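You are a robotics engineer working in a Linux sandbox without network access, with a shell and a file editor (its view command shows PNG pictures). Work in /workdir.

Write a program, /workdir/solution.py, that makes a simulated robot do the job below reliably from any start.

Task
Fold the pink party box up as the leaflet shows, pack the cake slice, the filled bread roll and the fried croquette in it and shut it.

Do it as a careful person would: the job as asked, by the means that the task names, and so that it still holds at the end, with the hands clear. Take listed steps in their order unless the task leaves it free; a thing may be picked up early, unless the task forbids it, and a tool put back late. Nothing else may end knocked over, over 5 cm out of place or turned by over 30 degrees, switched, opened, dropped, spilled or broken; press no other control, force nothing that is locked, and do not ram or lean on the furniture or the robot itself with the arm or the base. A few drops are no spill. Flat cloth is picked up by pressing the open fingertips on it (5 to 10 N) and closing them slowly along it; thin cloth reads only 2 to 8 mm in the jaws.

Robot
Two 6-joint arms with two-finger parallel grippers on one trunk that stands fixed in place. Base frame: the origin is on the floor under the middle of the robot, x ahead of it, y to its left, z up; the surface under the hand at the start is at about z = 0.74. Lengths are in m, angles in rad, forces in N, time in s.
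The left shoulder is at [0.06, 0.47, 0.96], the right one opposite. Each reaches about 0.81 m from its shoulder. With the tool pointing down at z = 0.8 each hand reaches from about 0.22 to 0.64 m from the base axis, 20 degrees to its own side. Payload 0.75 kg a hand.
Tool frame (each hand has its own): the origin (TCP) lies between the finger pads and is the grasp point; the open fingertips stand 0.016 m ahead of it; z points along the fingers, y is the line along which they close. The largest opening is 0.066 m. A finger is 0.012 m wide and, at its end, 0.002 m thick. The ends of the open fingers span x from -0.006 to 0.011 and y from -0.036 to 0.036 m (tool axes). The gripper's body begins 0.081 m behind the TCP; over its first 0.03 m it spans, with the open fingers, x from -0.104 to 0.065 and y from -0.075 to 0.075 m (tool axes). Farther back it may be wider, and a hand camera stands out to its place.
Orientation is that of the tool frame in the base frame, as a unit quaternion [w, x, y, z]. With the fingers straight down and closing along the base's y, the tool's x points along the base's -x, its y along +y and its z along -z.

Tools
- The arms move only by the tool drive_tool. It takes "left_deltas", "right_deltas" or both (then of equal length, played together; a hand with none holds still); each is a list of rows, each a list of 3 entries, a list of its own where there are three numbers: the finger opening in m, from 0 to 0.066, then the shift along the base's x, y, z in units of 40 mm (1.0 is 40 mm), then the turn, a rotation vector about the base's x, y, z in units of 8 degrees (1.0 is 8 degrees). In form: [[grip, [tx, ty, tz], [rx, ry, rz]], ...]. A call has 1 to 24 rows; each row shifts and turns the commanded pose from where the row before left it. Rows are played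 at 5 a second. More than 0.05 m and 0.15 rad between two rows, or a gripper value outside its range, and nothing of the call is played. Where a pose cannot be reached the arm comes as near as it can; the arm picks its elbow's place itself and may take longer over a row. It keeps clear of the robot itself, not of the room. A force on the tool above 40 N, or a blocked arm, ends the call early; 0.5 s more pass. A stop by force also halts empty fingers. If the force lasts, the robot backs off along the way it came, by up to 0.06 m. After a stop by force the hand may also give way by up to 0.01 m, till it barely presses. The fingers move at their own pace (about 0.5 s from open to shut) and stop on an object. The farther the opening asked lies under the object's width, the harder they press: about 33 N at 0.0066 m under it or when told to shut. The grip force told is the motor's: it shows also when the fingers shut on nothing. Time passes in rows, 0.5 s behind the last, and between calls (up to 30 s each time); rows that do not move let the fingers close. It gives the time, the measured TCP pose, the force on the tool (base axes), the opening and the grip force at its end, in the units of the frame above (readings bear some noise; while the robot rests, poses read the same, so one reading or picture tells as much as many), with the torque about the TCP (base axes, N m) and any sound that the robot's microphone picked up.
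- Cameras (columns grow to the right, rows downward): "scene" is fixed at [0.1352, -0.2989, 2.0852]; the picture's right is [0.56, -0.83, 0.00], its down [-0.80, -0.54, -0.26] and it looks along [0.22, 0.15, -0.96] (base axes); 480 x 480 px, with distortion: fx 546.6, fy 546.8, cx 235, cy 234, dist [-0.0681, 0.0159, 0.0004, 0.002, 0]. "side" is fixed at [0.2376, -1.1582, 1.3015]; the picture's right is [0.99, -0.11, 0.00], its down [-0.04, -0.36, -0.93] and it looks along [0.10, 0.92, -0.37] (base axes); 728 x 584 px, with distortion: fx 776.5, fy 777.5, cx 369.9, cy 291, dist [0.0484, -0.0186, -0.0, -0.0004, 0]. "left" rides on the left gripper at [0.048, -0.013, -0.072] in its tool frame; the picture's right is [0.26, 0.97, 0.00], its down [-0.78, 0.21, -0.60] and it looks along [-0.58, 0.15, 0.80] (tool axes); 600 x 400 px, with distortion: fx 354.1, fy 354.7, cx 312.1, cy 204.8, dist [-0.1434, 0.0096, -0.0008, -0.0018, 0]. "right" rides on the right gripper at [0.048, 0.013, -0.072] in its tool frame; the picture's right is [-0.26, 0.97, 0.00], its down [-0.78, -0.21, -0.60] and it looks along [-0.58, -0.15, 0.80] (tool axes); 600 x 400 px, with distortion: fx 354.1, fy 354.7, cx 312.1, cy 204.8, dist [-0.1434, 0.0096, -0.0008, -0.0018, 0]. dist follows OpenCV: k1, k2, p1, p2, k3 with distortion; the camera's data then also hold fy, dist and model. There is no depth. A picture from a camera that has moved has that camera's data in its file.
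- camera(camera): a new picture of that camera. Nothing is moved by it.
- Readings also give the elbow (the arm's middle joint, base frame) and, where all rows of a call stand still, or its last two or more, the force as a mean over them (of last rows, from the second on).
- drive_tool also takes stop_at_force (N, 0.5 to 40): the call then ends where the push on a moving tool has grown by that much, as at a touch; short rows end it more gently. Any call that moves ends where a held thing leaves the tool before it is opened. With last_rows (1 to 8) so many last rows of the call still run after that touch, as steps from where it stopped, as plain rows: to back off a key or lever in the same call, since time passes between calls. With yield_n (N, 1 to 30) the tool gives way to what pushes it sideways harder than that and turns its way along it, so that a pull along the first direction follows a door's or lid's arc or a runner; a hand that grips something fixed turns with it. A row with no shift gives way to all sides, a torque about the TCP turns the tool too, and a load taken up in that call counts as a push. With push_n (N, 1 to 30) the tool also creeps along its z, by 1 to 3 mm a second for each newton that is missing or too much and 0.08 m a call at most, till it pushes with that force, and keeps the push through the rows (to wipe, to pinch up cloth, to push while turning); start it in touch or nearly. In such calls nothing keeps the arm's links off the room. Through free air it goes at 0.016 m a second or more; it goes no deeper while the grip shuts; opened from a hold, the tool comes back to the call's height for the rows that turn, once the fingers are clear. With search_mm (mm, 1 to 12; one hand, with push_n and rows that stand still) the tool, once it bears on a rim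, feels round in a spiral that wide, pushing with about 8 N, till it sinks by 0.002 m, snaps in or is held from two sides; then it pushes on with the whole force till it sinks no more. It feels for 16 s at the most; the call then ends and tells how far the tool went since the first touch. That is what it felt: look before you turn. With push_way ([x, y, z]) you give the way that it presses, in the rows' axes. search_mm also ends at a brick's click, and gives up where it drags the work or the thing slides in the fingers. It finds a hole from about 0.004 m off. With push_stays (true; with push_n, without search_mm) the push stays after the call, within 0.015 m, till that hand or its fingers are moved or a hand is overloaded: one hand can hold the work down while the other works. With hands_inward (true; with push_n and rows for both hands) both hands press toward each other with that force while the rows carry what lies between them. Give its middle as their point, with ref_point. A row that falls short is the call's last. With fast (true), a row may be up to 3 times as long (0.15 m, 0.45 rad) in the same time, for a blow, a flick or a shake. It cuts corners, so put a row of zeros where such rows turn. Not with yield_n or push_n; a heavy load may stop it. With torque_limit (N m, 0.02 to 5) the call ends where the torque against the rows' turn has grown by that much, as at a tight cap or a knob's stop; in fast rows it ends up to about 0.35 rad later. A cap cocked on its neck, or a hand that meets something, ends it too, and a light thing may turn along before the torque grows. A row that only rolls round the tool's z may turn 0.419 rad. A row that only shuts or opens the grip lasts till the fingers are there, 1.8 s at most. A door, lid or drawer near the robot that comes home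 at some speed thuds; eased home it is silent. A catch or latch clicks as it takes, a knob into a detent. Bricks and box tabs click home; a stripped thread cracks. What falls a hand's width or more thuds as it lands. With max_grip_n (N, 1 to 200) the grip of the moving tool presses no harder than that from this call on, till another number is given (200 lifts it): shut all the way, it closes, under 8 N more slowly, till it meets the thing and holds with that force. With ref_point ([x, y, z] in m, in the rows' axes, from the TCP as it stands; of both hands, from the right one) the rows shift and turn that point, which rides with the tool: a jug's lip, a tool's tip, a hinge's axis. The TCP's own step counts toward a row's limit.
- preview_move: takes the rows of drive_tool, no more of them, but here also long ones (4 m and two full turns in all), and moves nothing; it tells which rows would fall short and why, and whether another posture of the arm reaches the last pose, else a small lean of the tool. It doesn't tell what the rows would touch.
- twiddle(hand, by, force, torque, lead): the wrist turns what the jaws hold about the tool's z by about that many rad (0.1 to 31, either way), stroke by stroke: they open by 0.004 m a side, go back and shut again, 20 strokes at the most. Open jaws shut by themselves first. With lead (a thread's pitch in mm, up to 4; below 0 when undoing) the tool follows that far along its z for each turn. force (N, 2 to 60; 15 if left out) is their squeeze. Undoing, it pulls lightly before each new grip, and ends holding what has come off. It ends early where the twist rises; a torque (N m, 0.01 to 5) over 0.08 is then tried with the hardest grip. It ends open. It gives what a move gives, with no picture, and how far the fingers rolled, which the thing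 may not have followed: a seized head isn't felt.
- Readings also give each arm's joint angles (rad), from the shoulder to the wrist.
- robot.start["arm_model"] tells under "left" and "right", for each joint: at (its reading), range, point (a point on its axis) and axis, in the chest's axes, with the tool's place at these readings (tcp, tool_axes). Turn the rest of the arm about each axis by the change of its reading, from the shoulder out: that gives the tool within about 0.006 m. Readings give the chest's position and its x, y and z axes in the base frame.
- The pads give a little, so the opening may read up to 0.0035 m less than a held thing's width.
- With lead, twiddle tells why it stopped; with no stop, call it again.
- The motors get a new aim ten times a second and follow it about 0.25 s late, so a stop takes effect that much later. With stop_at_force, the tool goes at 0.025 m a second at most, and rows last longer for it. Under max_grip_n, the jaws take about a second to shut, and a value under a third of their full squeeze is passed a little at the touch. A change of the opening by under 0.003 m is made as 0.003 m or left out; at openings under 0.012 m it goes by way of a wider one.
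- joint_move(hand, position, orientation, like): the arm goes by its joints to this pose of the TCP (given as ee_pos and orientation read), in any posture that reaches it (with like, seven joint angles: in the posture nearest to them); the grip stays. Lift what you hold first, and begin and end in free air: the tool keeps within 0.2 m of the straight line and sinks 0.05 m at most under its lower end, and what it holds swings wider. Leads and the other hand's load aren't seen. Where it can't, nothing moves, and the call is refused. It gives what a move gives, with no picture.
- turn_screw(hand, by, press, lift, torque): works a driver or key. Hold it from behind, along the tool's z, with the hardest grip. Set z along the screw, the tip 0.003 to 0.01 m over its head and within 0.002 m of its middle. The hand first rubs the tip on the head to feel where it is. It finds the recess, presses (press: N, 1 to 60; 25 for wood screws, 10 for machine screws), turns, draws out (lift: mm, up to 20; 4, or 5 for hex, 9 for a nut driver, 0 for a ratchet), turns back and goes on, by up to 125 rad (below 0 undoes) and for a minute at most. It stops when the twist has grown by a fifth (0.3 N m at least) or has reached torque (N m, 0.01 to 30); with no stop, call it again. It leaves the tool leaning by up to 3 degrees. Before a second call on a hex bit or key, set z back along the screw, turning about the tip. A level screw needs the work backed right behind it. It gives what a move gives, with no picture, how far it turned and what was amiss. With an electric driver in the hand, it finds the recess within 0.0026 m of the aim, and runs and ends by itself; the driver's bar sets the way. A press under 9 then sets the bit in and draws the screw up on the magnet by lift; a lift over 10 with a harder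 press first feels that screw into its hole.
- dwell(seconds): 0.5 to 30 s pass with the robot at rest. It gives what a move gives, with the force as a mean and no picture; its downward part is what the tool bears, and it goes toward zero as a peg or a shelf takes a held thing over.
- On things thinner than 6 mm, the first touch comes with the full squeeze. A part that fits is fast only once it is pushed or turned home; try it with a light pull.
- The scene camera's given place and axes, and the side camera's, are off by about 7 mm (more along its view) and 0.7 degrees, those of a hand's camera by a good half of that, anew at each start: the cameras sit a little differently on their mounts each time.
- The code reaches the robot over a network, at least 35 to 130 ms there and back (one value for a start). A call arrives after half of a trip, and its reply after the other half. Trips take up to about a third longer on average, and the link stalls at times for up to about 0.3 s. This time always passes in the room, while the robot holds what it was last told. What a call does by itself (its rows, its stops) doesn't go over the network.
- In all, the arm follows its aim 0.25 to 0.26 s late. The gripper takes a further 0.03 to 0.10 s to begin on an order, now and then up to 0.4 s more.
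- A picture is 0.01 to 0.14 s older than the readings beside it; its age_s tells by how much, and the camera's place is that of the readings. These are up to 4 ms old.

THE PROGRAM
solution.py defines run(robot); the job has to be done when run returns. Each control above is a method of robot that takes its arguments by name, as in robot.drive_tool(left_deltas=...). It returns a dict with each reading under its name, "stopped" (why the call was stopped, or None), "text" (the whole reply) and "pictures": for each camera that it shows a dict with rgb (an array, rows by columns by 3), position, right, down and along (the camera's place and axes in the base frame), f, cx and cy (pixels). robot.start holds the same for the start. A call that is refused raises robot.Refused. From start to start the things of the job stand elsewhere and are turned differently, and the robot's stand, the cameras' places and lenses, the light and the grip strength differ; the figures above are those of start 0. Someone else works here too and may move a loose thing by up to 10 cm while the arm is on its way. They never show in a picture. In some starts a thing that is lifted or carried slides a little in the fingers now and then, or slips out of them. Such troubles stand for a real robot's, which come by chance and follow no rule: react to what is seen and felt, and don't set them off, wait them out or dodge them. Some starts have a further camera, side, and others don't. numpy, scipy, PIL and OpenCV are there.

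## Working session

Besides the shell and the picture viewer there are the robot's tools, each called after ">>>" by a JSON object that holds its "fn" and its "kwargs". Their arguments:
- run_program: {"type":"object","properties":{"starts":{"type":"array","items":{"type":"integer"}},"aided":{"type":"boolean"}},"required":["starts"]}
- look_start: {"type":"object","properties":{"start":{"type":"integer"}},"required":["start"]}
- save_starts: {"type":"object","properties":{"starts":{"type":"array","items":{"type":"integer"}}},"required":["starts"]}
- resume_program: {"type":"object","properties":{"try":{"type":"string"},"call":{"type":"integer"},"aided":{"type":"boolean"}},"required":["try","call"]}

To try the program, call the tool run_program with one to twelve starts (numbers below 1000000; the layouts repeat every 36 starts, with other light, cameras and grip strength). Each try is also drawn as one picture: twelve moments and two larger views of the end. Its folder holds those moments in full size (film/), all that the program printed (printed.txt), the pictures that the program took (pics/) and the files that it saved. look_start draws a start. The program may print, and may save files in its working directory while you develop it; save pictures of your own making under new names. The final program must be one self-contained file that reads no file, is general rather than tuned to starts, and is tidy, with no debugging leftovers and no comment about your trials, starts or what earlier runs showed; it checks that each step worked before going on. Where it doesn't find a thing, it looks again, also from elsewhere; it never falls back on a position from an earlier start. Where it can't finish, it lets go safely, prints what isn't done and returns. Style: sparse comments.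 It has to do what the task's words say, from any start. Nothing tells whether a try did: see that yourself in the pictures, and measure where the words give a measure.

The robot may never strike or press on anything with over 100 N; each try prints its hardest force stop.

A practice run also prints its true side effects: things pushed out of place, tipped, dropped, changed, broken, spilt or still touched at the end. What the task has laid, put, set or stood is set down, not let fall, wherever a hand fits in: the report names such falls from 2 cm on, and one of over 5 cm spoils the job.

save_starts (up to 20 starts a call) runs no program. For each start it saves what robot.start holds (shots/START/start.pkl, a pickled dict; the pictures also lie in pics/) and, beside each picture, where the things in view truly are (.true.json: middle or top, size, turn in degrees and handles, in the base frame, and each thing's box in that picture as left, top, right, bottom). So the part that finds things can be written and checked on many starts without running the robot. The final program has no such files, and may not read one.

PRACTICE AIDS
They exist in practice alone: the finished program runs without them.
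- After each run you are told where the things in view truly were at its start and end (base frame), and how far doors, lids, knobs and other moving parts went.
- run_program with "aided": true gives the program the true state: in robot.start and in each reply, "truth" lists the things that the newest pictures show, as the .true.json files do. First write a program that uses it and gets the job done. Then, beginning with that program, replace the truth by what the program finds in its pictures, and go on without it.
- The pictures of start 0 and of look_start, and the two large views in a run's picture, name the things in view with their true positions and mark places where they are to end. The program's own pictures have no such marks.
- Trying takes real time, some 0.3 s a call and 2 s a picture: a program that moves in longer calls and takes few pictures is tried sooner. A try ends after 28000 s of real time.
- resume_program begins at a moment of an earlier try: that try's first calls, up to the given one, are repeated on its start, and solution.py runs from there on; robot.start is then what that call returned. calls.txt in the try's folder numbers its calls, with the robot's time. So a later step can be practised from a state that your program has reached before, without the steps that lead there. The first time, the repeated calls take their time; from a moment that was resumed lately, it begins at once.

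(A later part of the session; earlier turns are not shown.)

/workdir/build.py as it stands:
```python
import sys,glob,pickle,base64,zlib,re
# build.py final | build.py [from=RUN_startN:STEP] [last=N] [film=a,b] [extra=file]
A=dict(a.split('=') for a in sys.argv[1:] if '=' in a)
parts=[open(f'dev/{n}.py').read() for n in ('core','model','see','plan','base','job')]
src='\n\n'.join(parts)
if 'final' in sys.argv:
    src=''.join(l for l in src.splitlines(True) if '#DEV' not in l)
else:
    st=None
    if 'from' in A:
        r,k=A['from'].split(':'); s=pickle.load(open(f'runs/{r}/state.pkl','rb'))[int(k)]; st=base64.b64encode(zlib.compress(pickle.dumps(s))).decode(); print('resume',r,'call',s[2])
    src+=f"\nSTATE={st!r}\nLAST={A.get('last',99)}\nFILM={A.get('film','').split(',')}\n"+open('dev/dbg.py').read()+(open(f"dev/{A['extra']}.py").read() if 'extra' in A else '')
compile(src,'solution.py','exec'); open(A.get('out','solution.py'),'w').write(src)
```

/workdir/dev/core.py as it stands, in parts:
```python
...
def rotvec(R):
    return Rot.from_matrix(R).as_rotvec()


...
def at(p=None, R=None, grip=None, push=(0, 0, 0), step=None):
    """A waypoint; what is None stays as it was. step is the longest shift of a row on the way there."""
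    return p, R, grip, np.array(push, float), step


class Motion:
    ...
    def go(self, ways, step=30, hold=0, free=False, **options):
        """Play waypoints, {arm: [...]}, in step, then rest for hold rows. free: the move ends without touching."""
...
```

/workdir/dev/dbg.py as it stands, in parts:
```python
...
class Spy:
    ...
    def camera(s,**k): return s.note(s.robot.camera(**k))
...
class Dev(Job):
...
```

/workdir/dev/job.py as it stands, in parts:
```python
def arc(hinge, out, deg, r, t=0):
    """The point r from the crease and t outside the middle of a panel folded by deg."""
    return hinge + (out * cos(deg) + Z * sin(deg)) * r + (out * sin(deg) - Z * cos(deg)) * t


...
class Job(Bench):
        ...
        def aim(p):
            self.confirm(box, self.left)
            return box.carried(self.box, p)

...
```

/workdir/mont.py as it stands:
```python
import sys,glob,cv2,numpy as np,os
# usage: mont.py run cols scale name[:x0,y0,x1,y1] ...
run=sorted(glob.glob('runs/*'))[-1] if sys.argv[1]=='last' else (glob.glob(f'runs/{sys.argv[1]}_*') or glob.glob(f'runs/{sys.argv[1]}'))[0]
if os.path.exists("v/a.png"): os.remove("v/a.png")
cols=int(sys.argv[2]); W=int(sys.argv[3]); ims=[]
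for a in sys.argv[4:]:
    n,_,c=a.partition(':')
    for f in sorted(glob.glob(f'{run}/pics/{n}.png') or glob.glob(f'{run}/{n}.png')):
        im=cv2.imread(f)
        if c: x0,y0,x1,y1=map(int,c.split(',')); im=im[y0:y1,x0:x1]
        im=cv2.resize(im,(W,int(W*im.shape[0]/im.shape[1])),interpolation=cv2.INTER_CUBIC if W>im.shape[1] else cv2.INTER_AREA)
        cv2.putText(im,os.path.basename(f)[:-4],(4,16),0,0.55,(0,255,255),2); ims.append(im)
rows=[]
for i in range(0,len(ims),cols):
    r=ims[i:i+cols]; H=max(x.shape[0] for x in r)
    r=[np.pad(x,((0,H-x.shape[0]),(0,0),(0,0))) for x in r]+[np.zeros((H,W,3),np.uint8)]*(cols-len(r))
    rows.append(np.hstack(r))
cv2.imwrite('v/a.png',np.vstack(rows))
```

```bash
cd /workdir && cat dev/model.py dev/plan.py
```

```text
def mirrored(half):
    return half + [(-x, y) for x, y in half[::-1]]


def blank_panels():
    """name: (parent, a point of the crease, the way away from it, outline), in the flat blank's axes."""
    panels = {
        'base': (None, None, None, mirrored([(81.5, -66.6), (81.5, 66.7)])),
        'front': ('base', (0, -66.6), (0, -1), mirrored([(80.5, -124.5), (80.5, -66.6)])),
        'top': ('front', (0, -124.5), (0, -1), mirrored([(79.5, -131.5), (79.5, -124.5)])),
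        'inner': ('top', (0, -131.5), (0, -1),
                  mirrored([(28, -188), (29, -190.5), (63, -190.5), (64, -188), (78, -188), (79, -131.5)])),
        'back': ('base', (0, 66.7), (0, 1), mirrored([(80.5, 66.7), (80.5, 124.6)])),
        'lid': ('back', (0, 124.6), (0, 1), mirrored([(77.2, 124.6), (77.2, 247.1)])),
        'flap': ('lid', (0, 247.1), (0, 1), mirrored([(72, 247.1), (59, 296.7)]))}
    for s in (-1, 1):
        def side(points, e=1):
            return [(s * x, e * y) for x, y in points]
        panels['side', s] = ('base', (s * 81.5, 0), (s, 0), side([(81.5, -63.2), (139.7, -63.2), (139.7, 63.2), (81.5, 63.2)]))
        panels['wing', s] = ('lid', (s * 77.2, 0), (s, 0),
                             side([(77.2, 128), (96, 138), (111, 151), (122, 166), (127, 183), (127, 219), (77.2, 240)]))
        for e in (-1, 1):
            panels['ear', s, e] = (('side', s), (0, e * 63.2), (0, e),
                                   side([(83.5, 63.2), (139.7, 63.2), (139.7, 104), (129, 122.2), (83.5, 122.2)], e))
    return panels


PANELS = blank_panels()
LEAVES = [name for name in PANELS if name == 'flap' or name[0] in ('side', 'ear', 'wing')]
MIDDLE = np.array([0, 54, 0])


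def panel_frames(angles):
    """Each panel's turn and shift from the flat blank, at these fold angles."""
    frames = {}
    for name, (parent, point, out, _) in PANELS.items():
        if parent is None:
            frames[name] = np.eye(3), np.zeros(3)
            continue
        R0, t0 = frames[parent]
        R, c = rot((out[1], -out[0], 0), angles.get(name, 0)), np.r_[point, 1.5]
        frames[name] = R0 @ R, t0 + R0 @ (c - R @ c)
    return frames


class Pose:
    """Where the blank lies; called with a point in the blank's axes, it gives that point in the base frame."""

    def __init__(self, x, y, yaw):
        self.c, self.yaw, self.R = np.array([x, y, TABLE]), yaw, rot(Z, yaw)
        self.x, self.y = self.R[:, 0], self.R[:, 1]

    def __call__(self, x, y, z=0):
        return self.c + self.R @ np.array([x, y, z], float)

    def carried(self, other, p):
        """Where a point that goes with the blank in this pose lies in the other."""
        return other.c + (p - self.c) @ self.R @ other.R.T

    def near(self, other, shift, turned):
        return np.linalg.norm(other.c - self.c) < shift and abs(wrap(other.yaw - self.yaw)) < turned

    def towards(self, other, share):
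        return centred(self(*MIDDLE) * (1 - share) + other(*MIDDLE) * share, self.yaw + wrap(other.yaw - self.yaw) * share)


def centred(middle, yaw):
    return Pose(*(middle - rot(Z, yaw) @ MIDDLE)[:2], yaw)


def panel_points(box, angles, names):
    clouds = [np.zeros((0, 3))]
    for name, (R, t) in panel_frames(angles).items():
        if name in names:
            outline = np.array(PANELS[name][3])
            edge = np.vstack([np.linspace(a, b, int(np.linalg.norm(b - a) / 8) + 2)
                              for a, b in zip(outline, np.roll(outline, 1, 0))])
            points = np.vstack([edge, (edge[::2] + outline.mean(0)) / 2])
            clouds.append((np.c_[points, np.full(len(points), 1.5)] @ R.T + t) @ box.R.T + box.c)
    return np.vstack(clouds)


def on_panel(box, name, angles, x, y, z=0):
    """A point of the flat blank, on the outside of the card unless z is given, at these fold angles."""
    R, t = panel_frames(angles)[name]
    return box(*(R @ (x, y, z) + t))
PLATFORM = 184.0, 833.0      # front edge and top of the robot's own base plate
COLUMN = 90.0       # radius of the column beneath that plate
SIGHT = np.array([-sin(22), 0, cos(22)])      # from a hand's camera through the gap between its fingers


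def lean(toward, deg):
    return rot(np.cross(Z, toward), deg)


def down(bulk):
    """Fingers down, with the hand's bulky side (tool -x) facing that way."""
    return frame(-Z, np.cross(Z, bulk))


def heading(deg):
    return np.array([cos(deg), sin(deg), 0])


def home(arm, p):
    d = arm.kin.shoulder - p
    return np.arctan2(d[1], d[0]) / D


def pad(R, side, grip=OPEN):
    """From the tip of the finger on that side to the point between the tips."""
    return -np.sign(side @ R[:, 1]) * R[:, 1] * grip / 2


def hand_blocks(grip):
    """The hand as blocks (x, y and z ranges) about the point between the tips: body first, then fingers."""
    blocks = [(-22, 22, -75, 75, -113, -88), (22, 65, -18, 18, -110, -80), (-104, -55, -22, 22, -145, -108),
              (-55, 30, -30, 30, -150, -113), (-28, 28, -28, 28, -240, -150)]
    for w, y0, y1, z0, z1 in ((12, 1, 11, -25, -12), (17, 3, 17, -38, -25), (22, 4, 24, -52, -38), (26, 5, 31, -88, -52)):
        blocks += [(-w, w, grip / 2 + y0, grip / 2 + y1, z0, z1), (-w, w, -grip / 2 - y1, -grip / 2 - y0, z0, z1)]
    blocks = np.array(blocks, float).reshape(-1, 3, 2)
    return blocks.mean(2), np.diff(blocks)[..., 0] / 2


GRID = np.array([(x, y, z) for x in (-1, 0, 1) for y in (-1, -0.5, 0, 0.5, 1) for z in (-1, 0, 1)])


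def block_gap(local, centres, halves):
    d = np.abs(local[:, None] - centres) - halves
    return np.min(np.linalg.norm(np.maximum(d, 0), axis=2) + np.minimum(d.max(2), 0), initial=99)


def jaw_gap(points, p, R, grip):
    """How far these points stay from the fingertips and from the room between the fingers."""
    return block_gap((points - p) @ R, [(0, 0, -45)], (7, grip / 2 + 2, 45))


class Hand:
    def __init__(self, p, R, grip):
        self.p, self.R = p, R
        self.centres, self.halves = hand_blocks(grip)
        self.points = (self.centres[:, None] + self.halves[:, None] * GRID).reshape(-1, 3) @ R.T + p
        self.body = self.points[:5 * len(GRID)]

    def gap(self, points, blocks=slice(None)):
        local = (points - self.p) @ self.R
        return block_gap(local[np.linalg.norm(local + 100 * Z, axis=1) < 200], self.centres[blocks], self.halves[blocks])


class Option:
    """One way for an arm to do a step, with the smallest margin (mm) that it leaves."""
    reach, margin, graze, line, shared, hands = 592, 99, 4, 0, None, None

    def __init__(self, arm, poses, cost=0.0, **data):
        self.arm, self.poses, self.cost = arm, poses, cost
        self.__dict__.update(data)
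        self.p, self.R, self.grip = poses[0]

    def margins(self, table, things, worked):
        kin, q = self.arm.kin, None
        self.why = 'given'  #DEV
        yield self.margin
        self.why = 'reach'  #DEV
        yield self.reach - max(kin.reach(p, R) for p, R, _ in self.poses)
        for i, pose in enumerate(self.poses):
            hand = Hand(*pose)
            self.hands.append(hand)
            self.why = 'platform'  #DEV
            yield np.maximum(hand.points[:, 0] - PLATFORM[0], hand.points[:, 2] - PLATFORM[1]).min() - 10
            self.why = 'table'  #DEV
            yield min(hand.body[:, 2].min() - TABLE - 5, table.room(hand.points))
            self.why = 'things'  #DEV
            yield min(hand.gap(things[min(i, len(things) - 1)]) + self.graze, hand.gap(worked, slice(5)))
        for p, R, _ in self.poses:
            q = kin.inverse(p, R, q)
            self.why = 'j' + str(np.argmin((q - self.arm.limits) * [[1], [-1]]))  #DEV
            yield min(np.min((q - self.arm.limits) * [[1], [-1]]) / D * 2 - 7, q[4] / D - 10)

    def rate(self, table, things, worked=np.zeros((0, 3)), least=-10):
        """things: what the hand must miss, pose by pose. worked: what its fingers alone may touch."""
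        if self.hands is None:
            self.hands = []
            why = 'given'  #DEV
            for margin in self.margins(table, things, worked):
                if margin < self.margin: why = self.why  #DEV
                self.margin = min(self.margin, margin)
                if margin <= least:
                    self.margin = -np.inf
                    break
            self.why = why  #DEV
        return self

    @property
    def merit(self):
        return worth(self.margin) - self.cost


def worth(margin):
    return min(margin, 18) - max(10 - margin, 0)


def ranked(options):
    return sorted((o for o in options if o.margin > -np.inf), key=lambda o: -o.merit)


def choose(workers, holders, match, rate, least=-10):
    """The best matching pair of options that keeps the hands apart, after its smallest margin."""
    best, choice, holders, most = -np.inf, (-np.inf, None, None), sorted(holders, key=lambda o: o.cost), worth(99)
    for w in ranked(workers):
        for h in holders:
            if w.merit + 2 * most - h.cost <= best:
                break
            if w.arm is not h.arm and match(w, h) and w.merit + rate(h).merit + most > best:
                apart = min(min(a.gap(h.hands[0].points), h.hands[0].gap(a.points)) for a in w.hands[:w.shared]) - 8
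                if w.merit + h.merit + worth(apart) > best and apart > least:
                    best, choice = w.merit + h.merit + worth(apart), (min(w.margin, h.margin, apart), w, h)
    return choice
```

```bash
cd /workdir && cat dev/e17.py | head -30; cat > dev/e20.py <<'EOF'
def _lift(self, arm, hinge, out, length):
    edge, force = arc(hinge, out, 0, length, 1.5), 10
    def rep(tag):
        d=arm.tip-edge; T=self.robot.cur
        print('   ',tag,'tip-edge out %.1f along %.1f z %.1f'%(d@out,d@np.cross(Z,out),d[2]),'lf',T.get('lid flap',{}).get('now'),'lid',T.get('lid',{}).get('now'),'back',T.get('back wall',{}).get('now'))
    print('R',arm.R.round(2).tolist())
    self.go({arm: [at(edge + out * 10 + Z * 3, step=5), at(edge + out * 10, push=-Z * 2.5, step=3)]}); rep('down')
    self.robot.camera(camera='left'); self.robot.camera(camera='right')
    self.go({arm: [at(edge, push=-Z * 2.5 - out * 3, step=4), at(push=-Z * 2.5 - out * force)]}); rep('in')
    self.robot.camera(camera='left'); self.robot.camera(camera='right')
    for k in (1.2,0):
        self.go({arm: [at(push=-Z * k - out * force)]}); rep(k)
    for a in (2,4,6,10,14,20):
        self.go({arm: [at(arc(hinge, out, a, length, 1.5), push=-out * force)]}); rep(a)
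        self.robot.camera(camera='left')
    raise SystemExit
Dev.lift_edge=_lift
EOF
python3 build.py from=096_start133:12 extra=e20
```

```text
def lock_tabs(self, arm, box, R):
    if self.attempt==0:
        self.go({arm: [at(grip=32), at(box(0, -59, 14), lean(box.y, -7) @ R, step=6)]}); return -60
    return Job.lock_tabs(self,arm,box,R)
Dev.lock_tabs=lock_tabs
resume 096_start133 call 373
```

>>> {"fn": "resume_program", "kwargs": {"try": "096_start133", "call": 373, "aided": true}}

```text
start 133: the program ran to its end; ended at 846 s after 27 calls; force stops 0; side effects: cajita lid is still touched; picture: runs/097_start133/film.png
truly, at the start (base frame, m): pink party box middle [0.433, 0.354, 0.741], turned 8.0 degrees; cake slice middle [0.477, -0.02, 0.754], turned 1.0 degrees; pink party box inside top [0.433, 0.356, 0.743], turned 8.0 degrees; filled bread roll middle [0.484, -0.132, 0.754], turned -93.0 degrees; fried croquette middle [0.607, -0.107, 0.75], turned -111.0 degrees; pink party box left front ear middle [0.337, 0.247, 0.741], turned to -0.0 degrees (shut 90.0, open 0.0); pink party box left side middle [0.324, 0.338, 0.741], turned to -0.0 degrees (shut 90.0, open 0.0); pink party box front wall middle [0.447, 0.259, 0.741], turned to -0.0 degrees (shut 90.0, open 0.0); pink party box wall top middle [0.452, 0.227, 0.741], turned to -0.0 degrees (shut 90.0, open 0.0); pink party box inner wall middle [0.456, 0.196, 0.741], turned to -0.0 degrees (shut 90.0, open 0.0); pink party box left back ear middle [0.311, 0.43, 0.741], turned to 0.0 degrees (shut 90.0, open 0.0); pink party box back wall middle [0.42, 0.449, 0.741], turned to -0.0 degrees (shut 90.0, open 0.0); pink party box right front ear middle [0.556,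 0.278, 0.741], turned to -0.0 degrees (shut 90.0, open 0.0); pink party box right side middle [0.543, 0.37, 0.741], turned to -0.0 degrees (shut 90.0, open 0.0); pink party box right back ear middle [0.529, 0.462, 0.741], turned to 0.0 degrees (shut 90.0, open 0.0); pink party box left lid wing middle [0.309, 0.528, 0.741], turned to 0.0 degrees (shut 90.0, open 0.0)
truly, at the end (base frame, m): pink party box middle [0.4, -0.124, 0.742], turned 3.0 degrees; cake slice middle [0.594, -0.284, 0.754], turned 0.0 degrees; pink party box inside top [0.4, -0.122, 0.743], turned 3.0 degrees; filled bread roll middle [0.4, -0.285, 0.754], turned -87.0 degrees; fried croquette middle [0.498, -0.285, 0.75], turned -45.0 degrees; pink party box back wall middle [0.395, -0.028, 0.741], turned to -0.1 degrees (shut 90.0, open 0.0); pink party box lid flap middle [0.385, 0.148, 0.742], turned to 0.1 degrees (shut 90.0, open 0.0); pink party box lid middle [0.39, 0.062, 0.741], turned to 0.1 degrees (shut 90.0, open 0.0); pink party box right back ear middle [0.448, -0.059, 0.77], turned to 92.2 degrees (shut 90.0, open 0.0); pink party box right lid wing middle [0.463, 0.069, 0.762], turned to 101.2 degrees (shut 90.0, open 0.0); pink party box left lid wing middle [0.317, 0.062, 0.762], turned to 101.3 degrees (shut 90.0, open 0.0); pink party box left back ear middle [0.345, -0.065, 0.77], turned to 93.0 degrees (shut 90.0, open 0.0); pink party box right side middle [0.481, -0.119, 0.771], turned to 90.7 degrees (shut 90.0, open 0.0); pink party box left side middle [0.318, -0.128, 0.771], turned to 90.1 degrees (shut 90.0, open 0.0); pink party box inner wall middle [0.403, -0.183, 0.77], turned to 85.4 degrees (shut 90.0, open 0.0); pink party box right front ear middle [0.455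, -0.184, 0.77], turned to 89.6 degrees (shut 90.0, open 0.0)
truly, parts that move: pink party box left front ear turns from 90 (shut) to 0 (open) degrees: -0 at the start, -78.9 to 157.4 on the way, 89.6 at the end; pink party box left side turns from 90 (shut) to 0 (open) degrees: -0 at the start, -0 to 161.5 on the way, 90.1 at the end; pink party box front wall turns from 90 (shut) to 0 (open) degrees: -0 at the start, -0 to 90.5 on the way, 89.5 at the end; pink party box wall top turns from 90 (shut) to 0 (open) degrees: -0 at the start, -0 to 96.4 on the way, 93.9 at the end; pink party box inner wall turns from 90 (shut) to 0 (open) degrees: -0 at the start, -0 to 113.8 on the way, 85.4 at the end; pink party box left back ear turns from 90 (shut) to 0 (open) degrees: 0 at the start, -78.9 to 167.5 on the way, 93 at the end; pink party box back wall turns from 90 (shut) to 0 (open) degrees: -0 at the start, -0.8 to 0.6 on the way, -0.1 at the end; pink party box right front ear turns from 90 (shut) to 0 (open) degrees: -0 at the start, -77.4 to 155.3 on the way, 89.6 at the end
 cpu 10
```

```bash
cd /workdir && cut -c1-200 runs/097_start133/log.txt; ls runs/097_start133/pics | grep png | tail -14 | tr '\n' ' '
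```

```text
=== step 12 fold the flap of the lid from call 373 cpu 1
plan [ 404. -120.    3.] m=15 l:44(j7) c=1 z=[-0.2 -0.2] b=[ 0.9 -0.3] 0 r:15(j7) c=5 z=[-0.2  0.3] b=[ 0.8 -0.5] 0
#376 confirm 109/7 at 404,-121,3 err [3.7 2.5 0. ] | wt=94 iw=85 ls=90 llw=101 lbe=93 rs=91 rlw=101 rbe=92 box=400,-124,3
  #377 approach l:e=[ 0 -1  1] F=[ 0 -1  3] g=66 r:e=[ 4 -3  2] F=[2 2 3] g=0 | rfe=90
  #378 press r:e=[-1 -1  1] F=[ -8 -11  11] g=0 |
  #379 press r:e=[0 0 0] F=[-5 -8 27] g=0 |
#380 confirm 41/0 at 404,-121,3 err [4.1 2.7 0.1] |
R [[-0.94, 0.23, -0.25], [0.28, 0.93, -0.23], [0.18, -0.29, -0.94]]
  #381 _lift l:e=[-2  1 -2] F=[-4  2  3] g=66 |
    down tip-edge out 11.4 along 1.5 z -2.4 lf 0.1 lid 0.1 back -0.0
  #384 _lift l:e=[-2  0 -1] F=[ 2  8 -3] g=66 |
    in tip-edge out -0.3 along 1.7 z -0.7 lf 0.5 lid 0.1 back -0.1
  #387 _lift l:e=[-2  0 -1] F=[-2 10 -3] g=66 |
    1.2 tip-edge out -0.3 along 1.6 z -0.6 lf 0.7 lid 0.1 back -0.1
  #388 _lift l:e=[-1  0  0] F=[-3 11 -3] g=66 |
    0 tip-edge out -0.4 along 1.5 z 0.1 lf 1.6 lid 0.1 back -0.1
  #389 _lift l:e=[-1 -1 -1] F=[ 1  8 -4] g=66 | lf=2
    2 tip-edge out -0.4 along 1.5 z 0.5 lf 2.0 lid 0.1 back -0.1
  #391 _lift l:e=[-1  0 -2] F=[ 1  8 -4] g=66 |
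    4 tip-edge out -0.2 along 1.5 z 1.7 lf 3.3 lid 0.1 back -0.1
  #393 _lift l:e=[-1 -1 -1] F=[ 0  9 -5] g=66 | lf=6
    6 tip-edge out -0.8 along 1.2 z 3.9 lf 5.8 lid 0.1 back -0.1
  #395 _lift l:e=[-1 -2 -2] F=[ 0  2 -6] g=66 | lf=2
    10 tip-edge out -2.2 along 1.5 z 7.1 lf 1.8 lid 0.1 back -0.1
  #397 _lift l:e=[ -8 -19   4] F=[ 0  0 -4] g=66 |
    14 tip-edge out -19.5 along 9.0 z 16.1 lf 0.1 lid 0.1 back -0.1
  #399 _lift l:e=[ -8 -18   4] F=[ 1  1 -4] g=66 |
    20 tip-edge out -20.1 along 8.7 z 21.0 lf 0.1 lid 0.1 back -0.1
418_right.png 421_left.png 422_right.png 426_left.png 428_left.png 429_right.png 431_left.png 432_right.png 436_left.png 438_left.png 440_left.png 442_left.png 444_left.png 446_left.png 
```

```bash
cd /workdir && python3 mont.py 097_start133 3 520 428_left 431_left 436_left 438_left 440_left 442_left 429_right 432_right 444_left
```

```text
(no output)
```

View /workdir/v/a.png

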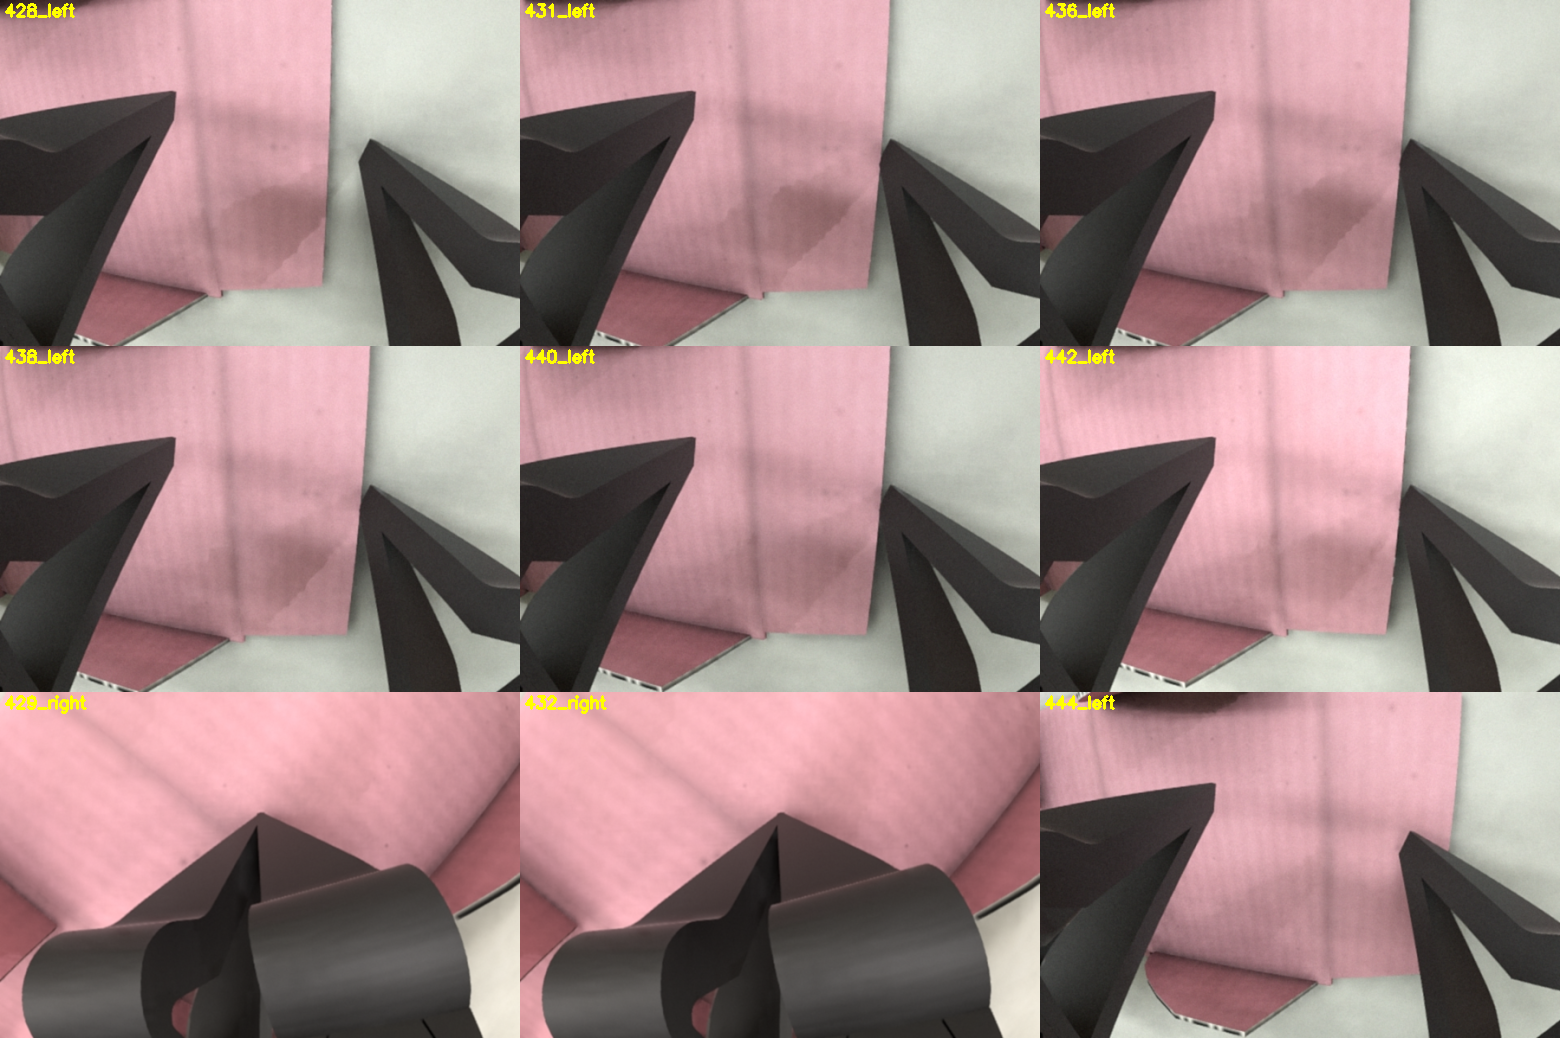

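```bash
cd /workdir && cat > dev/e20.py <<'EOF'
def _lift(self, arm, hinge, out, length):
    edge, force = arc(hinge, out, 0, length, 1.5), 10
    def rep(tag):
        d=arm.tip-edge; T=self.robot.cur
        print('>>>',tag,'out %.1f along %.1f z %.1f'%(d@out,d@np.cross(Z,out),d[2]),'lf',T.get('lid flap',{}).get('now'),'F',np.round(self.robot.last[arm.name+'_wrist_force'],1))
    self.go({arm: [at(edge + out * 10 + Z * 3, step=5)]}); rep('over')
    for f in (0,2,4,6,8,10):
        self.go({arm: [at(edge + out * 10, push=-Z * f, step=3)]},hold=2); rep(f'down {f}')
    self.go({arm: [at(edge + out * 10 + Z * 15, step=5)]})
    for dn,force in ((2.5,10),(4,10),(6,10),(8,10),(6,7),(6,13),(2.5,10),(6,10)):
        self.go({arm: [at(edge + out * 10 + Z * 3, step=5), at(edge + out * 10, push=-Z * dn, step=3),
                       at(edge, push=-Z * dn - out * 3, step=4), at(push=-Z * dn - out * force)]}); rep(f'{dn} {force} in')
        self.go({arm: [at(push=-Z * k - out * force) for k in (dn/2, 0)] +
                      [at(arc(hinge, out, a, length, 1.5), push=-out * force) for a in (2, 6, 14)]}); rep('   lifted')
        self.go({arm: [at(arc(hinge, out, 14, length+14, 1.5)),at(edge + out * 10 + Z * 15, step=5)]}); rep('   off')
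    raise SystemExit
Dev.lift_edge=_lift
EOF
python3 build.py from=096_start133:12 extra=e20
```

```text
resume 096_start133 call 373
```

>>> {"fn": "resume_program", "kwargs": {"try": "096_start133", "call": 373, "aided": true}}

```text
start 133: the program ran to its end; ended at 888 s after 39 calls; force stops 0; side effects: cajita lid is still touched; picture: runs/098_start133/film.png
truly, at the start (base frame, m): pink party box middle [0.433, 0.354, 0.741], turned 8.0 degrees; cake slice middle [0.477, -0.02, 0.754], turned 1.0 degrees; pink party box inside top [0.433, 0.356, 0.743], turned 8.0 degrees; filled bread roll middle [0.484, -0.132, 0.754], turned -93.0 degrees; fried croquette middle [0.607, -0.107, 0.75], turned -111.0 degrees; pink party box left front ear middle [0.337, 0.247, 0.741], turned to -0.0 degrees (shut 90.0, open 0.0); pink party box left side middle [0.324, 0.338, 0.741], turned to -0.0 degrees (shut 90.0, open 0.0); pink party box front wall middle [0.447, 0.259, 0.741], turned to -0.0 degrees (shut 90.0, open 0.0); pink party box wall top middle [0.452, 0.227, 0.741], turned to -0.0 degrees (shut 90.0, open 0.0); pink party box inner wall middle [0.456, 0.196, 0.741], turned to -0.0 degrees (shut 90.0, open 0.0); pink party box left back ear middle [0.311, 0.43, 0.741], turned to 0.0 degrees (shut 90.0, open 0.0); pink party box back wall middle [0.42, 0.449, 0.741], turned to -0.0 degrees (shut 90.0, open 0.0); pink party box right front ear middle [0.556, 0.278, 0.741], turned to -0.0 degrees (shut 90.0, open 0.0); pink party box right side middle [0.543, 0.37, 0.741], turned to -0.0 degrees (shut 90.0, open 0.0); pink party box right back ear middle [0.529, 0.462, 0.741], turned to 0.0 degrees (shut 90.0, open 0.0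); pink party box left lid wing middle [0.309, 0.528, 0.741], turned to 0.0 degrees (shut 90.0, open 0.0)
truly, at the end (base frame, m): pink party box middle [0.401, -0.125, 0.742], turned 4.0 degrees; cake slice middle [0.594, -0.284, 0.754], turned 0.0 degrees; filled bread roll middle [0.4, -0.285, 0.754], turned -87.0 degrees; fried croquette middle [0.498, -0.285, 0.75], turned -45.0 degrees; pink party box back wall middle [0.395, -0.029, 0.741], turned to -0.0 degrees (shut 90.0, open 0.0); pink party box lid flap middle [0.385, 0.147, 0.742], turned to -0.0 degrees (shut 90.0, open 0.0); pink party box lid middle [0.39, 0.061, 0.741], turned to 0.1 degrees (shut 90.0, open 0.0); pink party box right back ear middle [0.449, -0.059, 0.77], turned to 92.2 degrees (shut 90.0, open 0.0); pink party box right lid wing middle [0.462, 0.069, 0.762], turned to 101.2 degrees (shut 90.0, open 0.0); pink party box left back ear middle [0.346, -0.066, 0.77], turned to 93.0 degrees (shut 90.0, open 0.0); pink party box left lid wing middle [0.317, 0.06, 0.762], turned to 101.3 degrees (shut 90.0, open 0.0); pink party box right side middle [0.482, -0.12, 0.771], turned to 90.7 degrees (shut 90.0, open 0.0); pink party box left side middle [0.32, -0.13, 0.771], turned to 90.1 degrees (shut 90.0, open 0.0); pink party box inner wall middle [0.405, -0.184, 0.77], turned to 85.4 degrees (shut 90.0, open 0.0); pink party box front wall middle [0.405, -0.191, 0.771], turned to 89.5 degrees (shut 90.0, open 0.0); pink party box wall top middle [0.405, -0.188, 0.799], turned to 93.9 degrees (shut 90.0, open 0.0)
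truly, parts that move: pink party box left front ear turns from 90 (shut) to 0 (open) degrees: -0 at the start, -0 to -0 on the way, -0 at the end; pink party box left side turns from 90 (shut) to 0 (open) degrees: -0 at the start, -0 to 90.1 on the way, 90.1 at the end; pink party box front wall turns from 90 (shut) to 0 (open) degrees: -0 at the start, -0 to 89.5 on the way, 89.5 at the end; pink party box wall top turns from 90 (shut) to 0 (open) degrees: -0 at the start, -0 to 93.9 on the way, 93.9 at the end; pink party box inner wall turns from 90 (shut) to 0 (open) degrees: -0 at the start, -0 to 85.4 on the way, 85.4 at the end; pink party box left back ear turns from 90 (shut) to 0 (open) degrees: 0 at the start, 0 to 93 on the way, 93 at the end; pink party box back wall turns from 90 (shut) to 0 (open) degrees: -0 at the start, -0.1 to -0 on the way, -0 at the end; pink party box right front ear turns from 90 (shut) to 0 (open) degrees: -0 at the start, -0 to -0 on the way, -0 at the end
 cpu 10
```

```bash
cd /workdir && grep '>>>' runs/098_start133/log.txt
```

```text
>>> over out 9.7 along 0.7 z 3.8 lf 0.1 F [ 0.6 -1.4  2.6]
>>> down 0 out 10.8 along 0.2 z 0.1 lf 0.1 F [ 0.6 -0.6  2.9]
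>>> down 2 out 11.7 along 1.1 z -2.6 lf 0.1 F [ 1.5 -2.2  3. ]
>>> down 4 out 12.1 along 1.2 z -2.7 lf 0.1 F [-0.8  0.   5.7]
>>> down 6 out 12.1 along 1.2 z -2.8 lf 0.1 F [ 0.4 -2.1  8.7]
>>> down 8 out 12.1 along 1.3 z -2.8 lf 0.1 F [-2.4  0.6  9.6]
>>> down 10 out 12.1 along 1.3 z -2.8 lf 0.1 F [ 1.8 -1.7 12.5]
>>> 2.5 10 in out -0.3 along 0.4 z -0.6 lf 0.9 F [-3.2 10.4 -2.5]
>>>    lifted out -1.2 along 0.1 z 9.7 lf 8.3 F [-0.5  8.7 -5.5]
>>>    off out 10.4 along -0.1 z 12.6 lf 0.1 F [-4.1  4.1  0.9]
>>> 4 10 in out -0.4 along 1.6 z -1.8 lf 0.5 F [-3.  11.2 -2.8]
>>>    lifted out -1.5 along 1.3 z 9.7 lf 10.3 F [ 0.   8.6 -4.8]
>>>    off out 10.1 along -0.2 z 13.6 lf 0.1 F [-3.7  2.8  0.1]
>>> 6 10 in out -0.5 along 0.7 z -0.8 lf 0.1 F [ 0.3  7.  -1.3]
>>>    lifted out -18.7 along 8.5 z 16.7 lf 0.4 F [ 0.4 -0.6 -4.5]
>>>    off out 10.1 along -0.6 z 14.0 lf 0.4 F [-4.1  3.9  0.9]
>>> 8 10 in out -0.7 along 2.1 z -1.4 lf 0.3 F [-5.  11.6 -0.6]
>>>    lifted out -1.6 along 1.6 z 8.8 lf 10.0 F [ 1.4  7.7 -4.4]
>>>    off out 9.4 along 0.0 z 14.4 lf 0.1 F [-6.1  4.1  1.2]
>>> 6 7 in out -0.8 along 1.1 z -1.5 lf 0.0 F [-3.3  9.8  1.3]
>>>    lifted out -1.4 along 1.0 z 9.8 lf 6.7 F [-0.3  6.3 -5.6]
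>>>    off out 9.9 along -1.0 z 12.7 lf 0.3 F [-3.6  3.7  0.4]
>>> 6 13 in out -1.2 along 0.9 z -1.0 lf 0.3 F [ 1.2 10.1 -2. ]
>>>    lifted out -2.5 along 0.2 z 10.7 lf 13.8 F [ 2.4  9.1 -4.5]
>>>    off out 10.9 along -0.2 z 13.6 lf -0.0 F [-3.6  2.5  1.2]
>>> 2.5 10 in out -1.1 along 0.3 z -0.8 lf 0.1 F [-1.  10.8 -2.9]
>>>    lifted out -19.2 along 8.0 z 16.2 lf 0.1 F [-0.8 -1.5 -4. ]
>>>    off out 11.0 along -0.3 z 14.0 lf 0.1 F [-3.6  2.5 -0.1]
>>> 6 10 in out -1.2 along 1.2 z -1.5 lf 0.1 F [-2.5 10.1 -0.6]
>>>    lifted out -2.1 along 1.1 z 8.5 lf 8.8 F [-1.4  8.8 -4.5]
>>>    off out 9.9 along -1.7 z 12.6 lf -0.0 F [-4.   3.3  0.8]
```

```bash
cd /workdir && grep -v '>>>' runs/098_start133/log.txt | tail -26 | cut -c1-150; cat > dev/e20.py <<'EOF'
def _lift(self, arm, hinge, out, length):
    edge, force = arc(hinge, out, 0, length, 1.5), 10
    sg=np.sign(out@arm.R[:,1]); cs=[np.array([k,sg*33,0]) for k in (-6,6)]; c=min(cs,key=lambda c:(arm.R@c)@out); R0=arm.aim()[1]
    e0=edge+R0@c
    def rep(tag):
        d=arm.tip+arm.R@c-e0; T=self.robot.cur; g=lambda n:T.get(n,{}).get('now')
        print('>>>',tag,'out %.1f along %.1f z %.1f'%(d@out,d@np.cross(Z,out),d[2]),'lf',g('lid flap'),'lid',g('lid'),'back',g('back wall'),'dR',np.round(rotvec(arm.R@R0.T)/D,1),'F',np.round(self.robot.last[arm.name+'_wrist_force'],1),'dq',np.round((arm.q-arm.aim_q)/D,2).tolist())
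    for dn,force in ((2.5,10),(6,10),(6,14)):
        self.go({arm: [at(edge + out * 10 + Z * 3, step=5), at(edge + out * 10, push=-Z * dn, step=3)]}); rep(f'{dn} {force} down')
        self.go({arm: [at(edge+out*4, push=-Z * dn, step=4)]}); rep('   near')
        self.go({arm: [at(edge, push=-Z * dn - out * 3, step=4)]}); rep('   touch')
        self.go({arm: [at(push=-Z * dn - out * force)]}); rep('   in')
        self.go({arm: [at(push=-Z * k - out * force) for k in (dn/2, 0)]}); rep('   level')
        for a in (6,14):
            self.go({arm: [at(arc(hinge, out, a, length, 1.5), push=-out * force)]}); rep(f'   {a}')
        self.go({arm: [at(arc(hinge, out, 14, length+14, 1.5)),at(edge + out * 10 + Z * 15, step=5)]})
    raise SystemExit
Dev.lift_edge=_lift
EOF
python3 build.py from=096_start133:12 extra=e20
```

```text
  #387 _lift l:e=[-1  2 -3] F=[ 2 -2 12] g=65 |
  #388 _lift l:e=[ 2  0 -1] F=[ 1  0 -4] g=66 |
  #389 _lift l:e=[ 0  0 -1] F=[-3 10 -2] g=66 |
  #390 _lift l:e=[ 0  0 -2] F=[ 0  9 -6] g=66 | lf=8
  #391 _lift l:e=[ 0  0 -2] F=[-4  4  1] g=66 | lf=0
  #392 _lift l:e=[-2  0 -2] F=[-3 11 -3] g=66 |
  #393 _lift l:e=[-1  0 -2] F=[ 0  9 -5] g=66 | lf=10
  #394 _lift l:e=[ 0  0 -1] F=[-4  3  0] g=66 | lf=0
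  #395 _lift l:e=[-1 -1 -1] F=[ 0  7 -1] g=66 |
  #396 _lift l:e=[ -8 -18   5] F=[ 0 -1 -4] g=66 |
  #397 _lift l:e=[ 1  0 -1] F=[-4  4  1] g=66 |
  #398 _lift l:e=[-2 -1 -1] F=[-5 12 -1] g=66 |
  #399 _lift l:e=[-2 -1 -3] F=[ 1  8 -4] g=66 | lf=10
  #400 _lift l:e=[ 0 -1 -1] F=[-6  4  1] g=66 | lf=0
  #401 _lift l:e=[-1 -1 -2] F=[-3 10  1] g=66 | box=401,-124,3
  #402 _lift l:e=[-1  0 -2] F=[ 0  6 -6] g=66 | lid=2 lf=7
  #403 _lift l:e=[ 1  0 -2] F=[-4  4  0] g=66 | lf=0
  #404 _lift l:e=[-1 -1 -1] F=[ 1 10 -2] g=66 |
  #405 _lift l:e=[ 0 -1 -1] F=[ 2  9 -4] g=66 | lf=14 box=401,-125,3
  #406 _lift l:e=[ 0  1 -1] F=[-4  2  1] g=66 | lf=-0
  #407 _lift l:e=[ 0 -1 -1] F=[-1 11 -3] g=66 |
  #408 _lift l:e=[ -7 -19   4] F=[-1 -2 -4] g=66 |
  #409 _lift l:e=[ 0  1 -1] F=[-4  2  0] g=66 |
  #410 _lift l:e=[-1 -1 -1] F=[-2 10 -1] g=66 | box=401,-125,4
  #411 _lift l:e=[-1 -1 -4] F=[-1  9 -4] g=66 | lf=9
  #412 _lift l:e=[ 2  0 -2] F=[-4  3  1] g=66 | lf=-0
resume 096_start133 call 373
```

>>> {"fn": "resume_program", "kwargs": {"try": "096_start133", "call": 373, "aided": true}}

```text
start 133: the program ran to its end; ended at 861 s after 31 calls; force stops 0; side effects: cajita lid is still touched; picture: runs/099_start133/film.png
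truly, at the start (base frame, m): pink party box middle [0.433, 0.354, 0.741], turned 8.0 degrees; cake slice middle [0.477, -0.02, 0.754], turned 1.0 degrees; pink party box inside top [0.433, 0.356, 0.743], turned 8.0 degrees; filled bread roll middle [0.484, -0.132, 0.754], turned -93.0 degrees; fried croquette middle [0.607, -0.107, 0.75], turned -111.0 degrees; pink party box left front ear middle [0.337, 0.247, 0.741], turned to -0.0 degrees (shut 90.0, open 0.0); pink party box left side middle [0.324, 0.338, 0.741], turned to -0.0 degrees (shut 90.0, open 0.0); pink party box front wall middle [0.447, 0.259, 0.741], turned to -0.0 degrees (shut 90.0, open 0.0); pink party box wall top middle [0.452, 0.227, 0.741], turned to -0.0 degrees (shut 90.0, open 0.0); pink party box inner wall middle [0.456, 0.196, 0.741], turned to -0.0 degrees (shut 90.0, open 0.0); pink party box left back ear middle [0.311, 0.43, 0.741], turned to 0.0 degrees (shut 90.0, open 0.0); pink party box back wall middle [0.42, 0.449, 0.741], turned to -0.0 degrees (shut 90.0, open 0.0); pink party box right front ear middle [0.556, 0.278, 0.741], turned to -0.0 degrees (shut 90.0, open 0.0); pink party box right side middle [0.543, 0.37, 0.741], turned to -0.0 degrees (shut 90.0, open 0.0); pink party box right back ear middle [0.529, 0.462, 0.741], turned to 0.0 degrees (shut 90.0, open 0.0); pink party box left lid wing middle [0.309, 0.528, 0.741], turned to 0.0 degrees (shut 90.0, open 0.0)
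truly, at the end (base frame, m): pink party box middle [0.4, -0.124, 0.742], turned 3.0 degrees; cake slice middle [0.594, -0.284, 0.754], turned 0.0 degrees; filled bread roll middle [0.4, -0.285, 0.754], turned -87.0 degrees; fried croquette middle [0.498, -0.285, 0.75], turned -45.0 degrees; pink party box lid flap middle [0.386, 0.148, 0.742], turned to 0.2 degrees (shut 90.0, open 0.0); pink party box back wall middle [0.395, -0.028, 0.741], turned to -0.0 degrees (shut 90.0, open 0.0); pink party box lid middle [0.39, 0.062, 0.741], turned to 0.1 degrees (shut 90.0, open 0.0); pink party box right back ear middle [0.448, -0.059, 0.77], turned to 92.2 degrees (shut 90.0, open 0.0); pink party box right lid wing middle [0.463, 0.069, 0.762], turned to 101.2 degrees (shut 90.0, open 0.0); pink party box left back ear middle [0.345, -0.065, 0.77], turned to 93.0 degrees (shut 90.0, open 0.0); pink party box left lid wing middle [0.317, 0.061, 0.762], turned to 101.3 degrees (shut 90.0, open 0.0); pink party box right side middle [0.481, -0.12, 0.771], turned to 90.7 degrees (shut 90.0, open 0.0); pink party box left side middle [0.319, -0.128, 0.771], turned to 90.1 degrees (shut 90.0, open 0.0); pink party box inner wall middle [0.403, -0.184, 0.77], turned to 85.4 degrees (shut 90.0, open 0.0); pink party box front wall middle [0.404, -0.191, 0.771], turned to 89.5 degrees (shut 90.0, open 0.0); pink party box wall top middle [0.403, -0.187, 0.799], turned to 93.9 degrees (shut 90.0, open 0.0)
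truly, parts that move: pink party box left front ear turns from 90 (shut) to 0 (open) degrees: -0 at the start, -0 to -0 on the way, -0 at the end; pink party box left side turns from 90 (shut) to 0 (open) degrees: -0 at the start, -0 to 90.1 on the way, 90.1 at the end; pink party box front wall turns from 90 (shut) to 0 (open) degrees: -0 at the start, -0 to 89.5 on the way, 89.5 at the end; pink party box wall top turns from 90 (shut) to 0 (open) degrees: -0 at the start, -0 to 93.9 on the way, 93.9 at the end; pink party box inner wall turns from 90 (shut) to 0 (open) degrees: -0 at the start, -0 to 85.4 on the way, 85.4 at the end; pink party box left back ear turns from 90 (shut) to 0 (open) degrees: 0 at the start, 0 to 93 on the way, 93 at the end; pink party box back wall turns from 90 (shut) to 0 (open) degrees: -0 at the start, -0.1 to -0 on the way, -0 at the end; pink party box right front ear turns from 90 (shut) to 0 (open) degrees: -0 at the start, -0 to -0 on the way, -0 at the end
 cpu 10
```

```bash
cd /workdir && grep '>>>' runs/099_start133/log.txt
```

```text
>>> 2.5 10 down out 11.4 along 1.4 z -2.4 lf 0.1 lid 0.1 back -0.0 dR [ 0.1  0.1 -0.1] F [-1.1 -0.1  3.9] dq [0.0, 0.09, 0.43, 0.04, -0.38, -0.2]
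>>>    near out 6.0 along 0.3 z -2.1 lf 0.1 lid 0.1 back -0.0 dR [0.1 0.2 0.3] F [-5.1  4.4  2.5] dq [-0.18, 0.17, 0.22, 0.06, -0.15, 0.01]
>>>    touch out 0.0 along 2.3 z -1.9 lf -0.0 lid 0.1 back -0.0 dR [0.2 0.1 0.4] F [-5.9  7.9  3.1] dq [0.22, 0.06, 0.35, 0.01, -0.39, 0.52]
>>>    in out -0.3 along 2.3 z -1.8 lf 0.2 lid 0.1 back -0.1 dR [0.2 0.5 0.4] F [-1.  10.8 -2.3] dq [0.13, 0.24, 0.04, 0.2, 0.05, 0.42]
>>>    level out -0.4 along 2.1 z -1.1 lf 0.8 lid 0.1 back -0.1 dR [0.2 0.6 0.5] F [ 3.5  7.  -4.3] dq [0.09, 0.24, -0.13, 0.2, 0.3, 0.57]
>>>    6 out -0.5 along 1.9 z 3.0 lf 5.5 lid 0.1 back -0.1 dR [0.2 0.6 0.6] F [-0.6  8.7 -4.7] dq [0.06, 0.4, -0.16, 0.25, 0.18, 0.59]
>>>    14 out -1.2 along 2.2 z 9.2 lf 11.3 lid 0.6 back -0.1 dR [0.1 0.7 0.7] F [-1.   8.6 -4.4] dq [-0.02, 0.45, -0.07, 0.46, 0.12, 0.48]
>>> 6 10 down out 11.1 along -0.8 z -2.5 lf -0.0 lid 0.1 back -0.0 dR [ 0.3 -0.1 -0.2] F [ 2.5 -2.2  9. ] dq [-0.02, 0.36, -0.14, -0.36, -0.13, 0.01]
>>>    near out 11.0 along -0.7 z -2.2 lf -0.0 lid 0.1 back -0.0 dR [0.9 0.5 0.4] F [-8.2  7.9  8.8] dq [-0.55, 0.19, 0.19, -0.67, 0.43, 0.44]
>>>    touch out 10.4 along -0.8 z -2.5 lf -0.0 lid 0.1 back -0.0 dR [1.2 1.  1. ] F [-7.5 12.1  9.9] dq [-0.93, 0.24, 0.24, -0.73, 0.85, 0.85]
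>>>    in out -0.2 along 1.3 z -1.9 lf 0.0 lid 0.1 back -0.1 dR [-0.   0.4  0.8] F [-2.3 10.2 -1.4] dq [-0.04, 0.23, 0.07, 0.43, -0.15, 0.42]
>>>    level out -0.3 along 1.0 z -0.1 lf 1.9 lid 0.1 back -0.1 dR [0.1 0.7 0.6] F [-2.8 11.2 -3.3] dq [-0.08, 0.27, -0.4, 0.28, 0.63, 0.57]
>>>    6 out -0.5 along 1.2 z 2.6 lf 5.0 lid 0.1 back -0.1 dR [-0.   0.7  0.6] F [ 1.2  8.  -4.7] dq [-0.1, 0.53, -0.29, 0.51, 0.27, 0.28]
>>>    14 out -1.3 along 1.1 z 8.8 lf 11.5 lid 0.3 back -0.1 dR [0.  0.9 0.9] F [-0.3  8.9 -5.8] dq [-0.18, 0.66, -0.38, 0.59, 0.3, 0.52]
>>> 6 14 down out 11.0 along 0.8 z -2.3 lf -0.0 lid 0.1 back -0.0 dR [ 0.4  0.2 -0.2] F [ 1.6 -0.1  8.1] dq [0.08, 0.37, -0.17, -0.37, 0.21, 0.17]
>>>    near out 10.8 along 0.8 z -2.4 lf -0.0 lid 0.1 back -0.0 dR [1.  0.8 0.1] F [-9.1  8.9  9.1] dq [-0.45, 0.29, 0.08, -0.69, 0.81, 0.38]
>>>    touch out 8.6 along 0.2 z -2.3 lf -0.0 lid 0.1 back -0.0 dR [1.  1.1 1.1] F [-8.8 11.8  9.9] dq [-0.77, 0.21, 0.27, -0.43, 0.73, 0.91]
>>>    in out -0.5 along 1.9 z -1.4 lf 0.2 lid 0.1 back -0.1 dR [0.3 0.7 0.7] F [-1.7 13.  -1.7] dq [0.09, 0.4, -0.36, 0.11, 0.48, 0.89]
>>>    level out -0.5 along 1.9 z -1.0 lf 0.6 lid 0.1 back -0.1 dR [0.3 0.7 0.7] F [-2.5 13.9 -4. ] dq [0.09, 0.35, -0.36, 0.1, 0.52, 0.91]
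>>>    6 out -0.5 along 1.9 z 3.1 lf 5.1 lid 0.1 back -0.1 dR [0.2 0.7 0.8] F [ 2.6 10.4 -5.3] dq [0.03, 0.45, -0.26, 0.29, 0.3, 0.8]
>>>    14 out -1.8 along 2.0 z 9.8 lf 13.5 lid 0.1 back -0.1 dR [-0.1  0.7  1.1] F [ 0.  10.5 -4.1] dq [-0.06, 0.32, 0.03, 0.7, -0.07, 0.62]
```

```bash
cd /workdir && cat > dev/e20.py <<'EOF'
def _lift(self, arm, hinge, out, length):
    edge, force = arc(hinge, out, 0, length, 1.5), 10
    sg=np.sign(out@arm.R[:,1]); cs=[np.array([k,sg*33,0]) for k in (-6,6)]; c=min(cs,key=lambda c:(arm.R@c)@out); R0=arm.aim()[1]
    e0=edge+R0@c
    def rep():
        d=arm.tip+arm.R@c-e0; T=self.robot.cur; g=lambda n:T.get(n,{}).get('now')
        return 'out %.1f z %.1f lf %s lid %s'%(d@out,d[2],g('lid flap'),g('lid'))
    for rnd in range(4):
      for tag,dn,step,light,hold,dn2 in (('A',2.5,4,3,0,2.5),('B',2.5,3,3,3,2.5),('C',2.5,2,2,3,4.5),('D',2,2,1,3,5),('E',2.5,3,3,3,6)):
        self.go({arm: [at(edge + out * 10 + Z * 3, step=5), at(edge + out * 10, push=-Z * dn, step=3),
                       at(edge, push=-Z * dn - out * light, step=step)]+[at(push=-Z*dn2-out*light)]*hold+[ at(push=-Z * dn2 - out * force)]}); a=rep()
        self.go({arm: [at(push=-Z * k - out * force) for k in (dn2/2, 0)] +
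                      [at(arc(hinge, out, a, length, 1.5), push=-out * force) for a in (2, 6, 14, 18)]}); print('>>>',tag,a,'|',rep())
        self.go({arm: [at(arc(hinge, out, 14, length+14, 1.5)),at(edge + out * 10 + Z * 15, step=5)]})
    raise SystemExit
Dev.lift_edge=_lift
EOF
python3 build.py from=096_start133:12 extra=e20
```

```text
resume 096_start133 call 373
```

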